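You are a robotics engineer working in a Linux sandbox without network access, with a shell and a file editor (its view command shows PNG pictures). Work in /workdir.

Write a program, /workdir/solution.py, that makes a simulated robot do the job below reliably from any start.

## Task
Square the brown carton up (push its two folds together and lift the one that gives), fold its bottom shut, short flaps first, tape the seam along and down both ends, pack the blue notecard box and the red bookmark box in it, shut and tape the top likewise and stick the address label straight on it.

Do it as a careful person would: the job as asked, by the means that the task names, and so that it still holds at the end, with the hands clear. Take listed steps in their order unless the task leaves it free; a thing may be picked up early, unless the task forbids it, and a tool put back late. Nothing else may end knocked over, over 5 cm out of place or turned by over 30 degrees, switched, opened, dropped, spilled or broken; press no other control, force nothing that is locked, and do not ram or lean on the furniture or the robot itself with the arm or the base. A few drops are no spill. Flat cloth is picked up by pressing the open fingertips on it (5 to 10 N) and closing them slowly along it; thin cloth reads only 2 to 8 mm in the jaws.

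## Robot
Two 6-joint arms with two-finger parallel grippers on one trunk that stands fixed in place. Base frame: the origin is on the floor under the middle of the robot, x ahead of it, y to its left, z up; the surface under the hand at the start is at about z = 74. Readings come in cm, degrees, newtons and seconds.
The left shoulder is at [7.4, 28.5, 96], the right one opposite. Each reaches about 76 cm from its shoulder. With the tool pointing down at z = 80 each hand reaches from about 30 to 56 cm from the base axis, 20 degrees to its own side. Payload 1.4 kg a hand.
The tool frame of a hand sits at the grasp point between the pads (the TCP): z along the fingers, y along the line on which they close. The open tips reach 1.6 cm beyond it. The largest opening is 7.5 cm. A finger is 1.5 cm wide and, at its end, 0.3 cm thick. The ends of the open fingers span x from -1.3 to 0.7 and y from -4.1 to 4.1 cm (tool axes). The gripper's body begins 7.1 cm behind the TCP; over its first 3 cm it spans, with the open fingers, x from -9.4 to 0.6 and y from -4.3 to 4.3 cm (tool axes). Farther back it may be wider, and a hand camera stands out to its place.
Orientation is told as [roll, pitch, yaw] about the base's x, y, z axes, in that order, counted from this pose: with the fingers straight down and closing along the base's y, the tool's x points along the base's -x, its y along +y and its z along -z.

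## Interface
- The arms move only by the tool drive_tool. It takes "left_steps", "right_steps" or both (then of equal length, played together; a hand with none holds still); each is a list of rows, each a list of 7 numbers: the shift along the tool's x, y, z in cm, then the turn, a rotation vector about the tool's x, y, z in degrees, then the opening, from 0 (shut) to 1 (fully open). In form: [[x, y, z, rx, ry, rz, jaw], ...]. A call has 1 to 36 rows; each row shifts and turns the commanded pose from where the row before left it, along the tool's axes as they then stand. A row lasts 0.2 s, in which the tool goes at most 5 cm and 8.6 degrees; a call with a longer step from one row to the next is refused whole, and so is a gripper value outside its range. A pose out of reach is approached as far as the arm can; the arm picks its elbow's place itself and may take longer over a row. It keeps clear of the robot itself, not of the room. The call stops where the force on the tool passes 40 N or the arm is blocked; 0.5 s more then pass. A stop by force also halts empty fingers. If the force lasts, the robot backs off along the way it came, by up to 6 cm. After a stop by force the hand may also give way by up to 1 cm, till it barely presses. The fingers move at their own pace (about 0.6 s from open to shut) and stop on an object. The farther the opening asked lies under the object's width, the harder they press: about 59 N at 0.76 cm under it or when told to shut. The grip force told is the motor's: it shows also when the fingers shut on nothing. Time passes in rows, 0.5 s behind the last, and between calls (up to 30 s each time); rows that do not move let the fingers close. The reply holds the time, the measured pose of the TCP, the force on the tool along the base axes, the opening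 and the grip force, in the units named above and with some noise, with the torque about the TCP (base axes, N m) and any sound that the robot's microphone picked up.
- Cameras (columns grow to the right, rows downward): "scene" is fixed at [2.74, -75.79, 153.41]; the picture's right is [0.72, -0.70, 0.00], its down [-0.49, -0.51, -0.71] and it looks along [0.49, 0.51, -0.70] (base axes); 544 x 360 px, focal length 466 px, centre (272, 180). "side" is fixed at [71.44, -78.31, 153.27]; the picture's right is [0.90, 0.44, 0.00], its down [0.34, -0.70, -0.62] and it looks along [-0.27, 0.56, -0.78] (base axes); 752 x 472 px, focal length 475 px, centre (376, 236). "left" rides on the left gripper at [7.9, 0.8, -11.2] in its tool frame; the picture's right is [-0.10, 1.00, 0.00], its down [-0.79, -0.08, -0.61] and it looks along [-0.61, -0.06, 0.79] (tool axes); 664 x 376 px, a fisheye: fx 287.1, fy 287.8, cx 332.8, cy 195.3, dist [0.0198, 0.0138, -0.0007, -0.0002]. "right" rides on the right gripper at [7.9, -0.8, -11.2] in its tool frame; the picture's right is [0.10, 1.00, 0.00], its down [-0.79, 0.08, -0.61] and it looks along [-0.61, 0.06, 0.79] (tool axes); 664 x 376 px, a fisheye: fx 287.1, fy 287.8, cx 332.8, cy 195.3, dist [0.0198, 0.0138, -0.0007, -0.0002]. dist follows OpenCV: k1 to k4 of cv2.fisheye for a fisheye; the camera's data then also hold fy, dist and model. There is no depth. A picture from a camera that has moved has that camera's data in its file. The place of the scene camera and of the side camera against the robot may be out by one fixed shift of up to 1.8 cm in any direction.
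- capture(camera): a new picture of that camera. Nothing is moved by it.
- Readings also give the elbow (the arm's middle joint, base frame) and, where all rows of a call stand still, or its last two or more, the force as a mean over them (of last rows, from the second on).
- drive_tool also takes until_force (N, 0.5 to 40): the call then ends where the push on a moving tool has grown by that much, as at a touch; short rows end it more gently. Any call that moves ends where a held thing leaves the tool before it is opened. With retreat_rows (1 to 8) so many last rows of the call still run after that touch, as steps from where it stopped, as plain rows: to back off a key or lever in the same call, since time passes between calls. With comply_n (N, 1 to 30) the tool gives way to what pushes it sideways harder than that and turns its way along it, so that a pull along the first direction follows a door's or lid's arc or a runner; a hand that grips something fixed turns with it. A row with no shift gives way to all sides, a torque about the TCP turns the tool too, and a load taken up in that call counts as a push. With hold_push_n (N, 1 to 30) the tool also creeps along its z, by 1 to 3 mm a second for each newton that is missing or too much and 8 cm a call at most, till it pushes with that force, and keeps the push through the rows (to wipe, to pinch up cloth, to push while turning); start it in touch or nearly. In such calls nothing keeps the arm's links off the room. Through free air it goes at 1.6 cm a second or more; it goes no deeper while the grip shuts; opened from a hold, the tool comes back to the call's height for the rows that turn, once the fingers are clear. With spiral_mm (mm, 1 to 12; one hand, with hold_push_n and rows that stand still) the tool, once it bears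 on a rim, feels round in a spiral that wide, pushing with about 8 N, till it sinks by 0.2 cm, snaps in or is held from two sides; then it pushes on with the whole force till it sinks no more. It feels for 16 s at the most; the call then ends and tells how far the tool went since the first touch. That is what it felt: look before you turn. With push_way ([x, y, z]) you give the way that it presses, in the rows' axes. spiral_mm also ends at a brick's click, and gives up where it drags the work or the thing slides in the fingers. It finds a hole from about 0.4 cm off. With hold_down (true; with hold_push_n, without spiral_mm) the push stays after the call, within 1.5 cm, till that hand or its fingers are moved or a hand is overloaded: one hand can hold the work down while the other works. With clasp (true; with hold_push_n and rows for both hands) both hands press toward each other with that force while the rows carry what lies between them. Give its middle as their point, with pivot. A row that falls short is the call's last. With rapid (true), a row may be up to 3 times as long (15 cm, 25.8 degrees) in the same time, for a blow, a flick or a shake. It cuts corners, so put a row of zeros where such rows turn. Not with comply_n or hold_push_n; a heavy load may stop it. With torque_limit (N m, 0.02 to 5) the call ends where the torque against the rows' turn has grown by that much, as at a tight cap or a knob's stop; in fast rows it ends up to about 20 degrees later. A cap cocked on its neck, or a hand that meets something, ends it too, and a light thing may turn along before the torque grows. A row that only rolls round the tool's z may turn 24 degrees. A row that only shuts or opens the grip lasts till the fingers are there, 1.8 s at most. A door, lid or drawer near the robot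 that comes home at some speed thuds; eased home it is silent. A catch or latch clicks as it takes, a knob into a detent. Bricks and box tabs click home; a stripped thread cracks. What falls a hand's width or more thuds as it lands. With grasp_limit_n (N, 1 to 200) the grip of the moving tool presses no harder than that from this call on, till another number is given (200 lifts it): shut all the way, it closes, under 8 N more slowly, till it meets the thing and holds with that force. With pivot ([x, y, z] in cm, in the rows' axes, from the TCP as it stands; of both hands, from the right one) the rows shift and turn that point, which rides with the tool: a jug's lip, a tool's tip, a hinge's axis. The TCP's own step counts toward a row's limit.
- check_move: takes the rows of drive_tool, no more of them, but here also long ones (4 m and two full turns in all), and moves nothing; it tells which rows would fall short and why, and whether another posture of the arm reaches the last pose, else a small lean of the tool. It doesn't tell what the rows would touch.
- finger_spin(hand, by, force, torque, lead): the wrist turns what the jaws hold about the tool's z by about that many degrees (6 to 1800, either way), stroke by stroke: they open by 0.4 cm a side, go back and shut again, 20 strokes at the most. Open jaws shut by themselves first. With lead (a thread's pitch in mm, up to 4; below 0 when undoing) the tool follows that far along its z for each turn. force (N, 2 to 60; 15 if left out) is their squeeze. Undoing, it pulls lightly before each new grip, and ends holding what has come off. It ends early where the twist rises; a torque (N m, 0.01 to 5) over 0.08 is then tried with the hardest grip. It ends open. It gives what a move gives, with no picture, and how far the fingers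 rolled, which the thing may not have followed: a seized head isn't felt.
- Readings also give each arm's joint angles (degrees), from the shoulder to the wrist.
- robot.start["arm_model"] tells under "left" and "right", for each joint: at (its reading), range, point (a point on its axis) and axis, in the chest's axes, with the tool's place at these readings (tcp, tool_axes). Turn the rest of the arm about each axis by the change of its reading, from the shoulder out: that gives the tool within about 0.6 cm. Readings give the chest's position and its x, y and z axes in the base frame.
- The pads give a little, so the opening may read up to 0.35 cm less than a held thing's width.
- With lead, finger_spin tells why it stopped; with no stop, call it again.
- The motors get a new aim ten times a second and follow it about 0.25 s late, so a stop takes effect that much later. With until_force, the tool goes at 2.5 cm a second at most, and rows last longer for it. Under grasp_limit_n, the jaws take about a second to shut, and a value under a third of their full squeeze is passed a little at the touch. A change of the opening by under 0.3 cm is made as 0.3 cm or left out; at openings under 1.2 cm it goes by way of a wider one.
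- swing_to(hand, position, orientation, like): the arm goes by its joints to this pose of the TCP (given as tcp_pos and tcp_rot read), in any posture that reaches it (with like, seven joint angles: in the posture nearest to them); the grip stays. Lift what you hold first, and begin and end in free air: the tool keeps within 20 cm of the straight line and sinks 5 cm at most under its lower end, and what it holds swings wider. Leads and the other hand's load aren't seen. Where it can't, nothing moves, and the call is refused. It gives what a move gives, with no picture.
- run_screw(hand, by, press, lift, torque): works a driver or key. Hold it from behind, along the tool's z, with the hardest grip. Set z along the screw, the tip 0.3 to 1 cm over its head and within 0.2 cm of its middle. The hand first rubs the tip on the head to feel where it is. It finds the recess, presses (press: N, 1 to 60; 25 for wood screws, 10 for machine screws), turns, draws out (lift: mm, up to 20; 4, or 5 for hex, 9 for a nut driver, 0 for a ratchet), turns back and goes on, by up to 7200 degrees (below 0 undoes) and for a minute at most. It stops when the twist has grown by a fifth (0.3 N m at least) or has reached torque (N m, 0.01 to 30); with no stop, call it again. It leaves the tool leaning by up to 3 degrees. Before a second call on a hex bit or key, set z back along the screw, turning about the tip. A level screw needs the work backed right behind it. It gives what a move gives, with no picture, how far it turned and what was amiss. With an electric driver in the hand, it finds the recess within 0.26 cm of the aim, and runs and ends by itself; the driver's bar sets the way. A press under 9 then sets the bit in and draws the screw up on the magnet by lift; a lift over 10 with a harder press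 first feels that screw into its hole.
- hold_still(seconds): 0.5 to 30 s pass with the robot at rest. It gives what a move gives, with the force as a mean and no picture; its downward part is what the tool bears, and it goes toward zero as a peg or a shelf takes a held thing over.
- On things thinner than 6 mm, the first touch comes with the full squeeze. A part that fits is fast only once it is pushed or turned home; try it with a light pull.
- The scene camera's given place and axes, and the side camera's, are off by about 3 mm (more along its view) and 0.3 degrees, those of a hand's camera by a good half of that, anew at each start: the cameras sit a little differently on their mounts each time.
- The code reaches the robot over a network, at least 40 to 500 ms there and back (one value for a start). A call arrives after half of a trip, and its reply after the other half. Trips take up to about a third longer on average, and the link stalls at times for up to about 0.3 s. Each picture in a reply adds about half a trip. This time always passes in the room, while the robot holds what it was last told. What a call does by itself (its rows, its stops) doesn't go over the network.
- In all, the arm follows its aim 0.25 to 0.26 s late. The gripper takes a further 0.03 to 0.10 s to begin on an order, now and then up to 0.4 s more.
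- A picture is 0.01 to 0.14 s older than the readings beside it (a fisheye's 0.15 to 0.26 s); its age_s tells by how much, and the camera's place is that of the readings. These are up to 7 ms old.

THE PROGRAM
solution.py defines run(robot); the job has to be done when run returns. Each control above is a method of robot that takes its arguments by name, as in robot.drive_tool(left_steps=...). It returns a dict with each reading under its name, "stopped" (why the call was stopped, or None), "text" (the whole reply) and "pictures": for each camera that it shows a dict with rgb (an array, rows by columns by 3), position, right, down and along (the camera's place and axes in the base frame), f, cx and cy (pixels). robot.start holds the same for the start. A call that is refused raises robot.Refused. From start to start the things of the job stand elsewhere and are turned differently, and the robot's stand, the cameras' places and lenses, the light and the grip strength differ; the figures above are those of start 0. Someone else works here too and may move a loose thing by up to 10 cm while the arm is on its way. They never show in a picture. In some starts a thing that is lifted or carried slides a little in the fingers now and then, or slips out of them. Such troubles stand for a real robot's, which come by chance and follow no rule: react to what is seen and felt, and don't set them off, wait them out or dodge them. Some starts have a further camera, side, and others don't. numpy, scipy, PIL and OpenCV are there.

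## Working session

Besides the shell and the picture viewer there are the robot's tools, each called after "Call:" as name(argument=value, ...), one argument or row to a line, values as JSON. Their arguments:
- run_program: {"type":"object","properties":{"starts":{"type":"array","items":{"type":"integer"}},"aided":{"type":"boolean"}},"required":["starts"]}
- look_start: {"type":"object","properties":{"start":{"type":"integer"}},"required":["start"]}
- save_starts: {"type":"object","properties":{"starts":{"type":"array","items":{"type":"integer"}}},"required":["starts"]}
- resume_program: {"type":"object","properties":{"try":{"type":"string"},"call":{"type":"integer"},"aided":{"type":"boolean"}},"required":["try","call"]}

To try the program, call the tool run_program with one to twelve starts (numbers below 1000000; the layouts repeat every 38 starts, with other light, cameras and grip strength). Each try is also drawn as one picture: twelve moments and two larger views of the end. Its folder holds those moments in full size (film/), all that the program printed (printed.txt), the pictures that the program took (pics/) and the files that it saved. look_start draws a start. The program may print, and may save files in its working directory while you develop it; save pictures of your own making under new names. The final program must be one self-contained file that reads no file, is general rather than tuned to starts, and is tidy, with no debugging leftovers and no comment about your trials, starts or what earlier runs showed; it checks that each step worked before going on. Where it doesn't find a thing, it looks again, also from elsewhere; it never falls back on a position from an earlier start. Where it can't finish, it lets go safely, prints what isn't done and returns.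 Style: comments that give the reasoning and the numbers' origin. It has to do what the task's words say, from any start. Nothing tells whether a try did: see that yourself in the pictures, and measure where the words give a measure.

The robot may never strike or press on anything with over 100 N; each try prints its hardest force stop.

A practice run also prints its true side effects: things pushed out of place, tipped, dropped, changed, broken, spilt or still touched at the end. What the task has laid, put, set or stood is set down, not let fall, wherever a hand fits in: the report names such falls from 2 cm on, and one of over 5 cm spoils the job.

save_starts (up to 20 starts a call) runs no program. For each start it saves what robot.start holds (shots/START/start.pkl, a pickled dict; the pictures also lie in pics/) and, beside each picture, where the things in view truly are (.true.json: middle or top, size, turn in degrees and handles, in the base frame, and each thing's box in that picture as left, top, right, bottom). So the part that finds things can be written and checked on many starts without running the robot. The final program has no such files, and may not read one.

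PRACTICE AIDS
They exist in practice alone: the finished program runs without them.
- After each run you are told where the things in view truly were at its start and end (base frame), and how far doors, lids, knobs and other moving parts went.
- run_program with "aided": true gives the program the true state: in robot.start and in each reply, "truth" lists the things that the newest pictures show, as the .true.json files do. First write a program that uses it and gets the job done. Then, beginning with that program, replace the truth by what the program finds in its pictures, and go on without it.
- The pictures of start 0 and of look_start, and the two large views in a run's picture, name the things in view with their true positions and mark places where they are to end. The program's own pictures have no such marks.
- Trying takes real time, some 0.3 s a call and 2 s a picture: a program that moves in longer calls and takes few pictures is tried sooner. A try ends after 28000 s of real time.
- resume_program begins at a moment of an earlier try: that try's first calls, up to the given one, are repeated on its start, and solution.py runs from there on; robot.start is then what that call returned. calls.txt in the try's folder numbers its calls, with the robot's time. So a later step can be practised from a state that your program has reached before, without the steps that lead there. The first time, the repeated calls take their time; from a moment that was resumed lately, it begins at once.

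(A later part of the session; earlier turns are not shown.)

```bash
cd /workdir && wc -l src/*
```

```text
   108 src/00_head.py
   399 src/10_arm.py
   205 src/20_eyes.py
   284 src/30_shapes.py
   352 src/40_room.py
   282 src/50_carry.py
   254 src/60_square.py
   255 src/65_flaps.py
   163 src/70_tape.py
   104 src/75_turn.py
    79 src/77_pack.py
   160 src/80_label.py
   156 src/90_job.py
  2801 total
```

```bash
cd /workdir && cat src/70_tape.py
```

```text
# ---------------------------------------------------------------- taping

# In the gun's frame: the roller that presses the tape on.
ROLLER, ROLLER_RADIUS = vec(14.25, -5.15, 0), 1.1
# From the carton's middle to the roller's, when it runs on an end wall.
ON_WALL = (LENGTH + CARD) / 2 + ROLLER_RADIUS


def gun_on(carton, along, up, lean):
    """The gun with its roller so far along and above the seam's middle, its handle leaning ahead."""
    d = level(carton.yaw)
    nose, back = -Z * cos(lean) - d * sin(lean), Z * sin(lean) - d * cos(lean)
    turn = np.c_[nose, back, cross(nose, back)]
    return replace(GUN, place=top_of(carton) + along * d + up * Z - turn @ ROLLER, turn=turn)


def rolling(carton, grip, steps):
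    """Aims for steps of: along, up, lean, push along, push down."""
    return [grip.aim(gun_on(carton, along, up, lean), 0, ahead * level(carton.yaw) - down * Z, ROLLER)
            for along, up, lean, ahead, down in steps]


# The tape sticks from about 3.5 N on, and the joints' friction takes 1.5 N of each push. Round an edge
# the roller goes through the air; if it skips 5 cm of the way, the strip breaks off.
AT_THE_WALL = (-ON_WALL, -5, -35)
UP_THE_WALL = ((*AT_THE_WALL, 5.5, 0), (-ON_WALL, -2.2, -30, 5.5, 0))
ONTO_THE_TOP = ((-ON_WALL, -1.5, -25, 2, 0), (-ON_WALL, 1.3, -15, 0, -1), (-9.6, 1.3, -5, 0, 0), (-9.6, 1.1, 0, 0, 7),
                (-4, 1.1, 10, 1, 7))
NEAR_THE_EDGE = 9.5
ALONG_THE_TOP = ((2, 1.1, 25, 1, 8), (8, 1.1, 42, 1, 8), (NEAR_THE_EDGE, 1.1, 46, 1, 7))
DOWN_THE_WALL = ((10, 1.1, 48, 0, 1), (12.2, 1.1, 48, 0.5, 0), (12.2, -1.9, 48, 0, 1), (ON_WALL, -1.9, 48, -5, 2),
                 (ON_WALL, -4, 48, -5, 2), (ON_WALL, -5.5, 48, -5, 2))
CUTTING = ((ON_WALL, -5.5, 40, -5, 0), (ON_WALL, -5.5, 32, -5, 0), (13.5, -5.5, 25, -3, 0), (16, -4, 25, 0, 0))
# A free length of 10 cm tears off at the blade.
TEARING = ((15, 7, 25, 0, 0),)
BEFORE_THE_WALL = (-16, -5, -35, 0, 0)
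# Back over the carton, not past it: beside it the table may end.
GOING_BACK = ((15, 4, 25, 0, 0), (8, 4, 25, 0, 0), (0, 4, 15, 0, 0), (-9, 4, -5, 0, 0), (-15, 3, -20, 0, 0),
              (-16, -1, -30, 0, 0), BEFORE_THE_WALL)
TAPE_RUN = UP_THE_WALL + ONTO_THE_TOP + ALONG_THE_TOP + DOWN_THE_WALL + CUTTING + TEARING + GOING_BACK


def steadying(carton, hold, force=0.0):
    """The shut left fingers on the far flap, clear of the tape, against the gun's push on the last wall."""
    along, towards, tilt, roll = hold
    return tips_at(top_of(carton) + carton.turn @ vec(along, -5.3, 0.1), pointing(towards, tilt, roll), 0, -force * Z)


HOLDS = list(product((5, 2, -2), (-105, -90), (72, 60), (-80, -45, 0)))
HOLDING_FORCE = 13
ACROSS_SEAM = (180, 50)


def hold_for(work, carton):
    """The best way for the left hand to steady the carton while the gun passes, and the room left."""
    arms, load = work.arms, TAPING.load(GUN)
    way = rolling(carton, TAPING, ALONG_THE_TOP + DOWN_THE_WALL + CUTTING + GOING_BACK)
    gun_arm = arms.commanded_balls("right", way, load)

    def rate(hold):
        steady = steadying(carton, hold, HOLDING_FORCE)
        yield work.ease(replace(carton, upper=SHUT), without=[GUN.name], loads={"right": load}, right=way, left=steady)
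        # The robot lets the right fingers come no nearer than 5.2 cm to the left elbow.
        yield gap_between(arms.commanded_balls("left", [steady]), gun_arm).min() - 5.2

    return roomiest(HOLDS, rate, 2.7)


def roll_on(work, grip, steps, holding):
    """Take the gun through the steps while the left hand takes up its push. Returns what was heard."""
    arms, d = work.arms, level(work.carton.yaw)
    arms.heard = ""
    # One call a step: the arms then catch up with their aims, and the roller cuts no corners.
    for aim in rolling(work.carton, grip, steps):
        arms.move(step=1, turn=4, right=aim, left=replace(holding, force=holding.force - 0.5 * (aim.force @ d) * d))
    return arms.heard


def roller_along(work, grip):
    gun = grip.held(GUN, work.arms.measured("right"))
    return (gun.place + gun.turn @ ROLLER - work.carton.place) @ level(work.carton.yaw)


def follow_wall(work, grip):
    """The push may have slid the carton along; the roller shows where its wall now is."""
    work.note(work.carton.slid((roller_along(work, grip) + ON_WALL) * level(work.carton.yaw)))


def lay_tape(work, grip, pressing, hold):
    """Lay one strip from end wall to end wall. Tape that sticks and unwinds is heard to rip."""
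    arms = work.arms
    # Only the table's friction, a quarter of this force at worst, holds the carton against the roller.
    pressing = replace(pressing, force=-22 * Z)
    for push in (5.5, 7):
        heard = roll_on(work, grip, [(*AT_THE_WALL, force, 0) for force in (1, push)], pressing)
        follow_wall(work, grip)
        if "rip" in heard:
            break
    roll_on(work, grip, UP_THE_WALL, pressing)
    follow_wall(work, grip)
    roll_on(work, grip, ONTO_THE_TOP, pressing)
    # From here on the tape holds the flaps down, and the left hand makes way for the gun.
    arms.move(left=[replace(pressing, force=np.zeros(3)), pressing.backed(6)])
    beside, steady = steadying(work.carton, hold), steadying(work.carton, hold, HOLDING_FORCE)
    work.travel(GUN.name, left=beside.shifted(4 * Z))
    arms.move(step=1, left=[beside, steady])
    roll_on(work, grip, ALONG_THE_TOP, steady)
    # The tape's pull holds the soft arm back by up to a centimetre.
    lag = np.clip(NEAR_THE_EDGE - roller_along(work, grip), 0, 1.2)
    roll_on(work, grip, [(NEAR_THE_EDGE + lag, *ALONG_THE_TOP[-1][1:]), *DOWN_THE_WALL], steady)
    if "snap" not in roll_on(work, grip, CUTTING, steady):
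        roll_on(work, grip, TEARING, steady)
    back = rolling(work.carton, grip, GOING_BACK)
    arms.move(right=back, left=[beside] + [beside.backed(3).shifted(2 * Z)] * (len(back) - 1))


def tape_seam(work):
    arms, hold = work.arms, hold_for(work, work.carton)[0]
    open_on, pressing = on_both_longs(work.carton, ACROSS_SEAM, 4, 35, 0), shutting(work.carton, ACROSS_SEAM, 4)
    grip = pick(work, "right", GUN.name, lambda gun: TAPING)
    work.travel(left=open_on.shifted(5 * Z))
    arms.move(step=1, left=[open_on, *pressing])
    work.note(replace(work.carton, upper=SHUT))
    parked, (ready,) = work.things[GUN.name], rolling(work.carton, grip, [BEFORE_THE_WALL])
    arms.move(step=1, right=grip.aim(parked).shifted(LOW * Z))
    carry(work, "right", GUN.name, skimming(work, "right", GUN, grip, grip.aim(parked), ready))
    grip = seated(work, "right", GUN, grip)
    lay_tape(work, grip, pressing[-1], hold)
    carry(work, "right", GUN.name, skimming(work, "right", GUN, grip, grip.aim(parked), arms.aim["right"])[::-1])
    put(work, "right", parked, seated(work, "right", GUN, grip))


def bare_share(views, middle, way, steps):
    """The share of those steps along a face's middle line at which there is seen to be no tape.

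    Against the card beside it, the tape is redder by 0.25 and yellower by 0.6 in log colour; where it
    glares it is pinker by 0.15 instead. Pixels that are overexposed or whiter than the card tell nothing.
    """
    across = np.arange(-6, 6.1, 0.25)
    points = middle + steps[:, None, None] * way[0] + across[:, None] * cross(*way)
    votes = np.zeros(len(steps))
    for view in views:
        colours, free = view.sample(points)
        hues, sides = -np.diff(tint_and_light(colours)[0], axis=-1), free & (np.abs(across) > 4)
        sharpness = (unit(view.place - middle) @ way[1] - 0.25) * view.focal[0] / np.linalg.norm(view.place - middle)
        if sharpness > 0 and sides.sum() > 10:
            redder, yellower = np.moveaxis(hues - np.median(hues[sides], axis=0), -1, 0)
            taped = (redder > 0.08) | (yellower > 0.25) | (redder - yellower > 0.09)
            vote = np.where(taped, 2, -1.0 * (colours.max(axis=-1) < 245) * (yellower > -0.12))
            votes += sharpness * (vote * free)[:, np.abs(across) < 0.8].sum(axis=1)
    return (votes < 0).mean()


def gaps_in_tape(work):
    """The shares that lack tape: of the seam, and of the first 4 cm down each end wall."""
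    carton, top, d = work.carton, top_of(work.carton), level(work.carton.yaw)
    ends = [(top + out * (LENGTH + CARD) / 2, out) for out in (d, -d)]
    views = [view for hand, (edge, out) in zip(HANDS, ends) for view in work.look_at(hand, edge, 20, (45, 60), out)]
    views += work.picture(*work.eyes.fixed)
    return [bare_share(views, top, (d, Z), np.arange(-10, 10, 0.25)),
            *(bare_share(views, edge, (-Z, out), np.arange(1.2, 4, 0.2)) for edge, out in ends)]
```

```bash
cd /workdir && cat src/50_carry.py
```

```text
# ---------------------------------------------------------------- picking and placing

@dataclass
class Grip:
    """The TCP's pose in a thing's own frame, with the jaws' opening before and width after."""
    place: np.ndarray
    turn: np.ndarray
    opening: float
    width: float

    def aim(self, thing, jaw=0, force=(0, 0, 0), contact=(0, 0, 0)):
        return Aim(thing.place + thing.turn @ self.place, thing.turn @ self.turn, jaw, vec(force),
                   (vec(contact) - self.place) @ self.turn)

    def held(self, thing, tool):
        turn = tool.turn @ self.turn.T
        return replace(thing, place=tool.place - turn @ self.place, turn=turn)

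    def showing(self, thing, tool):
        """The same grip, with the thing where it is seen to be."""
        return replace(self, place=(tool.place - thing.place) @ thing.turn, turn=thing.turn.T @ tool.turn)

    def load(self, thing):
        if thing.name == GUN.name:
            weight, centre, balls = GUN_WEIGHT, vec(3.25, 0, 0), GUN_BALLS
        else:
            x, y, radius = thing.size / 2 - (1, 1, 0)
            weight, centre, balls = 0.6, np.zeros(3), vec(list(product((-x, x), (-y, 0, y), [0], [radius])))
        return Load(weight, (centre - self.place) @ self.turn,
                    np.c_[(balls[:, :3] - self.place) @ self.turn, balls[:, 3]])


def handle_grip(camera_side, tilt, back=6, lean=0):
    """Across the gun's handle, the fingers tilting towards the roll and leaning about the handle."""
    turn = turned(X * lean) @ axes(vec(sin(tilt), 0, -cos(tilt)), camera_side * X)
    return Grip(vec(-back, -1.7, -0.2), turn, *((0.8, 3.5) if abs(lean) == 90 else (0.7, 2.2)))


TAPING = handle_grip(1, 15)
# Upright and close to the roll is best; the other grips are for a gun that lies far off or has fallen.
FETCHING = [handle_grip(side, tilt, back, lean) for lean, back, tilt, side
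            in product((0, 90, -90, 180, 20, -20, 35, -35), (6, 10), (20, -15, 45, -45), (-1, 1))]
GUN_WEIGHT = 4.3
GUN_BALLS = vec([(x, -1.7, 0, 1.8) for x in (-13.7, -10.7, -7.7, -4.7)]
                + [(3.75 + 3 * cos(a), 0.85 + 3 * sin(a), z, 2.4) for a in range(0, 360, 60) for z in (-0.8, 0.8)]
                + [(13.3, -4.1, -1, 2.2), (13.3, -4.1, 1, 2.2), (10.3, -3.6, 0, 2.5), (-1.7, -2.6, 0, 2.5)])


def box_grips(thing, tilts=(0, 15, 30, 45)):
    """From above across the width, the fingertips 1.6 cm down its sides."""
    width, _, height = thing.size
    return [Grip(Z * height / 2, pointing(towards, tilt), (width + 1.9) / OPENING, width)
            for tilt in tilts for towards in (90, -90)]


def ease_of_grip(work, hand, thing, grip):
    aim = grip.aim(thing, grip.opening)
    balls, way = hand_balls(grip.opening), {hand: [aim, aim.lifted(9)]}
    if (aim.place[2] + balls[:, :3] @ aim.turn[2] - balls[:, 3]).min() < TABLE - 0.6:
        return -9
    # Fingers may pass close by a neighbour; 1.5 cm more keeps that from ruling the choice.
    room = work.ease(thing, **way) + 1.5
    return room if room < NO_ROOM else min(room, work.ease(*{**work.things, thing.name: thing}.values(), **way))


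def pick(work, hand, name, plan):
    """Grip the thing as plan(thing) says. Returns the grip, with the thing not yet lifted."""
    arms = work.arms
    for _ in range(3):
        thing = work.things[name]
        grip = plan(thing)
        over = grip.aim(thing, grip.opening).lifted(9)
        # Held as for taping, the camera would be past the roll, which it has to see.
        work.travel(**{hand: over.shifted(5 * thing.turn[:, 0] * (grip is TAPING))})
        found = work.find(thing, work.picture(hand, *work.eyes.fixed))
        if alike(found, thing, 2, 12):
            break
    else:
        raise Failed(f"the {name} does not stay where it was seen")
    if not alike(arms.aim[hand], over, 6, 5):
        # It took a look from all round to be sure of it.
        work.travel(**{hand: over})
    aim = grip.aim(found, grip.opening)
    arms.move(**{hand: aim.lifted(5)})
    arms.move(step=1.5, **{hand: aim})
    # Someone may have moved the thing while the hand came down. The hand now hides most of it.
    there = work.fit(found, work.picture(hand, *work.eyes.fixed), spread=(0.5, 0.5, 2), share=0.03)
    check(there and np.linalg.norm(there.place - found.place) < 1.2, f"the {name} has been moved")
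    # The small boxes are light card: 14 N carries them and leaves them whole.
    width = arms.grip(hand, 0, grasp_limit_n=200 if name == GUN.name else 14)
    check(abs(width - grip.width) < 0.7, f"the {hand} hand has missed the {name}")
    work.homes.setdefault(name, found)
    work.carried[hand], arms.load[hand] = (found, grip), grip.load(found)
    return grip


def seated(work, hand, thing, grip):
    """The grip as the cameras now show it: a thing may have slid or turned between the pads."""
    arms = work.arms
    arms.load[hand] = replace(arms.load[hand], balls=Load().balls)
    views, tool = work.picture(*HANDS, *work.eyes.fixed), arms.measured(hand)

    def slid(change):
        return grip.held(thing, Aim(tool.place + tool.turn @ (change * (1, 0, 1)), tool.turn @ turned(change * Y)))

    # The arm hides most of it. By chance alone a slide gains up to 60 points in such pictures, a turn 150.
    sights = work.sights(grip.held(thing, tool), views)
    fits = [(grip.held(thing, tool), 0)]
    fits += [(best_fit(sights, slid, vec(0.5, turn, 0.5)), chance) for turn, chance in ((0, 60), (4, 150))]
    grip = grip.showing(max(fits, key=lambda fit: score(sights, fit[0]) - fit[1])[0], tool)
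    arms.load[hand] = grip.load(thing)
    return grip


def put(work, hand, thing, grip, opening=None):
    """Lower the thing from above its place and let go."""
    arms = work.arms
    arms.move(step=1, **{hand: grip.aim(thing).shifted(-0.1 * Z)})
    check(abs(arms.width(hand) - grip.width) < 0.7, f"the {thing.name} is no longer in the {hand} hand")
    work.unload(hand)
    arms.move(**{hand: grip.aim(thing)})
    arms.grip(hand, opening or grip.opening, grasp_limit_n=200)
    arms.move(step=1.5, **{hand: arms.aim[hand].lifted(9)})
    work.note(thing)


# How high things are carried: just over the boxes.
LOW = 4


def skimming(work, hand, thing, grip, first, last):
    """Aims that take the held thing from one aim to another with its lowest point just over the table."""
    ends = [grip.held(thing, aim).place for aim in (first, last)]
    balls, way = grip.load(thing).balls, []
    # Turning joint by joint keeps the wrist within its range.
    turns = Posture(work.arms.mount[hand], np.linspace(*(work.arms.joints(hand, aim) for aim in (first, last)), 16)).turn
    for place, turn in zip(np.linspace(*ends, 16), turns):
        place = place + turn @ grip.turn.T @ grip.place
        way.append(Aim(vec(*place[:2], TABLE + LOW - (balls[:, :3] @ turn[2] - balls[:, 3]).min()), turn, 0))
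    return way + [way[-1].towards(last, k) for k in (0.5, 1)]


def carry(work, hand, name, way):
    """Go that way if it is free, and gently: what slips out then falls least far, and stays where it falls."""
    q = work.arms.joints(hand, way[1:])
    if slack(q).min() > 2 and work.arms.clearance(hand, q, work.boxes(name)).min() > 0.5:
        work.arms.move(step=2.2, turn=5.5, **{hand: way})
    else:
        work.travel(name, **{hand: way[-1]})


def shift(work, hand, name, places, grips):
    """Take the thing to the first of the places that suits, and return that place."""
    def plan(thing):
        nonlocal goal
        usable = [(grip, room) for grip in grips if (room := ease_of_grip(work, hand, thing, grip)) > NO_ROOM]
        # Pads that close askew to a thing's faces may twist it, so such grips come last.
        pairs = sorted(product(places, usable), key=lambda c: np.abs(c[1][0].turn[:, 1]).max() < 0.99)
        goal, (grip, _) = choose(f"move the {name}", pairs,
                                 lambda c: min(c[1][1], ease_of_grip(work, hand, c[0], c[1][0])), ample=1.5)
        return grip

    goal = None
    grip = pick(work, hand, name, plan)
    thing = work.things[name]
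    work.arms.move(step=1, **{hand: grip.aim(thing).shifted(LOW * Z)})
    carry(work, hand, name, skimming(work, hand, thing, grip, grip.aim(thing), grip.aim(goal).shifted(LOW * Z)))
    put(work, hand, goal, grip)
    return goal


def gun_places(work, yaws):
    """Free places for the gun to the right of the work."""
    places = (laid(GUN, work.edge + x, y, yaw) for yaw, y, x in product(yaws, range(-61, -42, 3), (15, 12, 18, 21)))
    return [place for place in places if work.gap_round(place, "carton") > 2]


def tilted(gun, edge, angle):
    """The lying gun tilted onto that edge of it, which is given as a direction in its own frame."""
    turn = gun.turn @ turned(cross(Z, edge) * angle)
    return replace(gun, turn=turn, place=vec(*gun.place[:2], TABLE - (GUN_BALLS[:, :3] @ turn[2] - GUN_BALLS[:, 3]).min()))


def gun_stages(work):
    """Postures in which the gun can be let go of on its way, each with the one that it then rests in.

    To be turned over it is stood on its roll and roller in between. Held by its faces it cannot be
    laid quite flat, and settles by itself as the fingers leave.
    """
    flats = [place for yaw in range(0, 360, 30) for place in gun_places(work, [yaw])[2::8]]
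    stable = flats + [tilted(flat, *how) for how in ((level(39.5), 90), (Y, 180)) for flat in flats]
    return [*zip(stable, stable),
            *((tilted(flat, edge, angle), flat) for angle, edge in product((25, 45), (Y, -Y)) for flat in flats)]


def next_places(work, goals, room):
    """Of the places that one grip can take the gun to, those from which the fewest more lead to a goal."""
    def grips_at(gun):
        reached = slack(work.arms.joints("right", [grip.aim(gun) for grip in FETCHING])) > 0
        return {k for k in np.flatnonzero(reached) if ease_of_grip(work, "right", gun, FETCHING[k]) > room}

    now, places, stages = grips_at(work.things[GUN.name]), goals, None
    while now and places:
        arriving = set().union(*map(grips_at, places))
        if arriving & now:
            return places
        stages = [(stage, grips_at(resting)) for stage, resting in gun_stages(work)] if stages is None else stages
        places = [stage for stage, leaving in stages if leaving & arriving]
        stages = [(stage, leaving) for stage, leaving in stages if not leaving & arriving]
    return []


def bring_gun(work, goals):
    """Bring the gun from however it lies to one of the goals, in stages where one grip will not do."""
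    for _ in range(6):
        if any(alike(work.things[GUN.name], goal, 2, 6) for goal in goals):
            return
        places = next_places(work, goals[:12], 0.7) or next_places(work, goals[:12], NO_ROOM)
        if shift(work, "right", GUN.name, places, FETCHING).turn[2, 2] < 0.99:
            work.look_for("right", GUN.name)
    raise Failed("the tape gun cannot be turned the right way")


def ready_places(work):
    """The wrist can roll far enough to take the gun for taping only if it lies turned to the left."""
    places = sorted(gun_places(work, (30, 38, 46)), key=lambda place: place.place[1])
    return [place for place in places if ease_of_grip(work, "right", place, TAPING) > 2.5]


def ready_gun(work):
    bring_gun(work, ready_places(work))


def clear_gun(work):
    """Lay the gun ready now if that takes it out of the way."""
    if any(place.place[1] < work.things[GUN.name].place[1] for place in ready_places(work)):
        ready_gun(work)


def return_gun(work):
    bring_gun(work, [work.homes[GUN.name]])


def box_grip(work, thing, tilts=(0,)):
    return roomiest(box_grips(thing, tilts), partial(ease_of_grip, work, "left", thing))


def make_handy(work, name):
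    """Move a box, where needed, to the left of the work and within reach of the upright left hand.

    One that the left hand can hardly take is first brought nearer by the right one.
    """
    def handiness(box):
        yield box.box().corners()[:, 1].min() - 9
        yield box_grip(work, box)[1]

    def rate(place):
        yield work.over_table(place.box().corners()) + 0.5
        yield work.gap_round(place) - 1
        yield from handiness(place) if hand == "left" else [box_grip(work, place, (0, 15, 30))[1]]
        yield roomiest(grips, partial(ease_of_grip, work, hand, place))[1] + 0.5

    rooms = [roomiest(box_grips(work.things[name]), partial(ease_of_grip, work, hand, work.things[name]))[1]
             for hand in HANDS]
    for hand in ("left",) if rooms[0] > min(1, rooms[1]) else ("right", "left"):
        thing = work.things[name]
        grips = [grip for grip in box_grips(thing) if ease_of_grip(work, hand, thing, grip) > 0]
        if (now := least(handiness(thing))) > 2:
            return
        spots = product(work.edge + np.arange(6, 26, 3), range(-8, 40, 3), thing.yaw + np.arange(-135, 181, 45))
        place, room = best_place(thing, spots, rate)
        if room > max(now + 0.8, 0):
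            shift(work, hand, name, [place], grips)
    check(box_grip(work, work.things[name])[1] > NO_ROOM, f"there is no room to take the {name}")


def clear_goods(work):
    # The one farther left goes first, as it may be in the other's way.
    for name in sorted((good.name for good in GOODS), key=lambda name: -work.things[name].place[1]):
        make_handy(work, name)
```

```bash
cd /workdir && cat src/90_job.py
```

```text
# ---------------------------------------------------------------- the job

def free_hands(work):
    """After a mishap: put back what a hand still carries, let go of all else, and draw the hands back."""
    arms = work.arms
    for hand in HANDS:
        now, (thing, grip) = arms.measured(hand), work.carried.get(hand, (None, None))
        if thing and abs(arms.width(hand) - grip.width) < 0.7:
            now.jaw = 0
        else:
            if thing:
                fallen = grip.held(thing, now)
                work.note(laid(thing, *fallen.place[:2], fallen.yaw))
            work.unload(hand)
            now.jaw = min(1, now.jaw + 0.2) if arms.width(hand) > 0.1 else 0
            arms.move(options={"grasp_limit_n": 200}, **{hand: now})
        ways = (now.backed(back).shifted(up * Z) for back, up in ((5, 3), (0, 7), (5, 0), (2, 1), (0, 0)))
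        arms.move(step=1.5, **{hand: next((aim for aim in ways if slack(arms.joints(hand, aim)) > 1), now)})
    for hand in sorted(HANDS, key=work.carried.__contains__):
        if hand in work.carried:
            thing, grip = work.carried[hand]
            work.travel(thing.name, **{hand: grip.aim(thing).shifted(5 * Z)})
            put(work, hand, thing, seated(work, hand, thing, grip))
        work.rest(hand)


def recover(work):
    """Free the hands, and look for what they had carried."""
    carried = [(hand, thing.name) for hand, (thing, _) in work.carried.items()]
    free_hands(work)
    for hand, name in carried:
        # The carton is light and may have been knocked aside.
        work.inspect()
        work.look_for(hand, name)


def persist(work, step, *arguments, tries=5):
    """Each step goes by where things were last seen, so after a mishap it is simply taken again."""
    for done in range(tries):
        try:
            if done:
                recover(work)
            return step(work, *arguments)
        except Failed as failure:
            if done == tries - 1:
                raise
            print(f"Trying again: {failure}")


def attempt(work, action, *arguments):
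    """For an action that is followed by a look at the carton, which shows what a mishap has left."""
    try:
        action(work, *arguments)
    except Failed as failure:
        print(f"Looking again: {failure}")
        free_hands(work)


def square(work):
    for push in (17, 24):
        attempt(work, bring_flat)
        attempt(work, square_up, push)
        if work.inspect(corner=12, otherwise=[opened(work.carton, FLAT)]).corner > 65:
            return
    raise Failed("the carton does not stay open")


def closing_place(work, also, on_flaps):
    """A place for the standing carton at which it can be folded and taped."""
    def rate(carton):
        shut, gun = replace(carton, upper=SHUT), {"right": TAPING.load(GUN)}
        yield 2 * work.over_table(carton.box().corners()) + 2
        yield work.gap_round(carton, GUN.name)
        yield work.ease(shut, without=[GUN.name], loads=gun, right=rolling(carton, TAPING, TAPE_RUN))
        yield work.ease(shut, right=on_both_shorts(carton)) + 1
        yield from (short_style(work, hand, carton, carton)[1] for hand in HANDS)
        yield from (long_style(work, carton, hand)[1] + 0.5 * (hand == "right") for hand in HANDS)
        yield hold_for(work, carton)[1] - 0.7
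        if on_flaps:
            yield from (clasp_style(work, hand, [shut])[1] + 1.5 for hand in HANDS)
        yield from also(carton)

    spots = product(work.edge + np.arange(9, 30, 2), range(-26, -3, 2), (130, 124, 118, 135))
    return choose_place("close the carton", standing_carton((41 if on_flaps else 44, -17), 130, on_flaps), spots, rate)


def erect(work, place_for):
    lying = work.carton
    attempt(work, stand_up, place_for)
    check(work.inspect(corner=12, otherwise=[lying]).turn[2, 2] > 0.9, "the carton does not stand")


def close_shorts(work, on_flaps):
    found = work.carton
    goal = found if on_flaps else closing_place(work, lambda place: [work.passage(sliding(found, place))], False)
    attempt(work, fold_shorts, goal)
    # From above, a flap inside the carton shows its angle only to some 20 degrees.
    felt, seen = work.carton.upper, work.inspect(corner=8, flaps=(8, 8, 3, 3)).upper
    upper = np.where(np.abs(seen - felt) < (35, 35, 0, 0), felt, seen)
    check(work.note(replace(work.carton, upper=upper)).upper[:2].min() > 65, "the short flaps have not gone in")


def close_longs(work):
    attempt(work, fold_longs)
    folded = [replace(work.carton, upper=AJAR * (1, 1, *which)) for which in ((1, 1), (1, 0), (0, 1))]
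    check(work.inspect(flaps=(2, 2, 6, 6), otherwise=folded).upper[2:].min() > 25, "a long flap has sprung back")


def tape(work):
    for strips in range(4):
        ready_gun(work)
        if work.carton.upper[NEAR] > 80:
            work.inspect()
            if max(gaps_in_tape(work)) < 0.15:
                return
            # Without the tape the flaps may have risen again.
            work.note(replace(work.carton, upper=AJAR))
        check(strips < 3, "the tape does not stick")
        tape_seam(work)


STEPS = (("finding the things", survey),
         ("moving the tape gun aside", clear_gun),
         ("making room", clear_goods),
         ("squaring the carton up", square),
         ("standing it bottom up", erect, partial(closing_place, on_flaps=True)),
         ("folding the bottom's short flaps", close_shorts, True),
         ("folding the bottom's long flaps", close_longs),
         ("taping the bottom", tape),
         ("tipping the carton over", lay_down),
         ("standing it upright", erect, packing_place),
         *((f"packing the {good.name}", pack, good) for good in GOODS),
         ("folding the top's short flaps", close_shorts, False),
         ("folding the top's long flaps", close_longs),
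         ("taping the top", tape),
         ("sticking the label on", stick_label),
         ("pressing the label down", press_label),
         ("putting the tape gun back", return_gun),
         ("checking the label", check_label))


def run(robot):
    work = Work(robot)
    for done, (_, step, *arguments) in enumerate(STEPS):
        try:
            persist(work, step, *arguments)
        except Exception as failure:
            # Whatever it was, the hands still have to let go.
            print(f"Stopped: {failure}. Not done: {', '.join(what for what, *_ in STEPS[done:])}.")
            break
    try:
        free_hands(work)
    except (Failed, robot.Refused) as failure:
        print(f"The hands are not clear: {failure}.")
```

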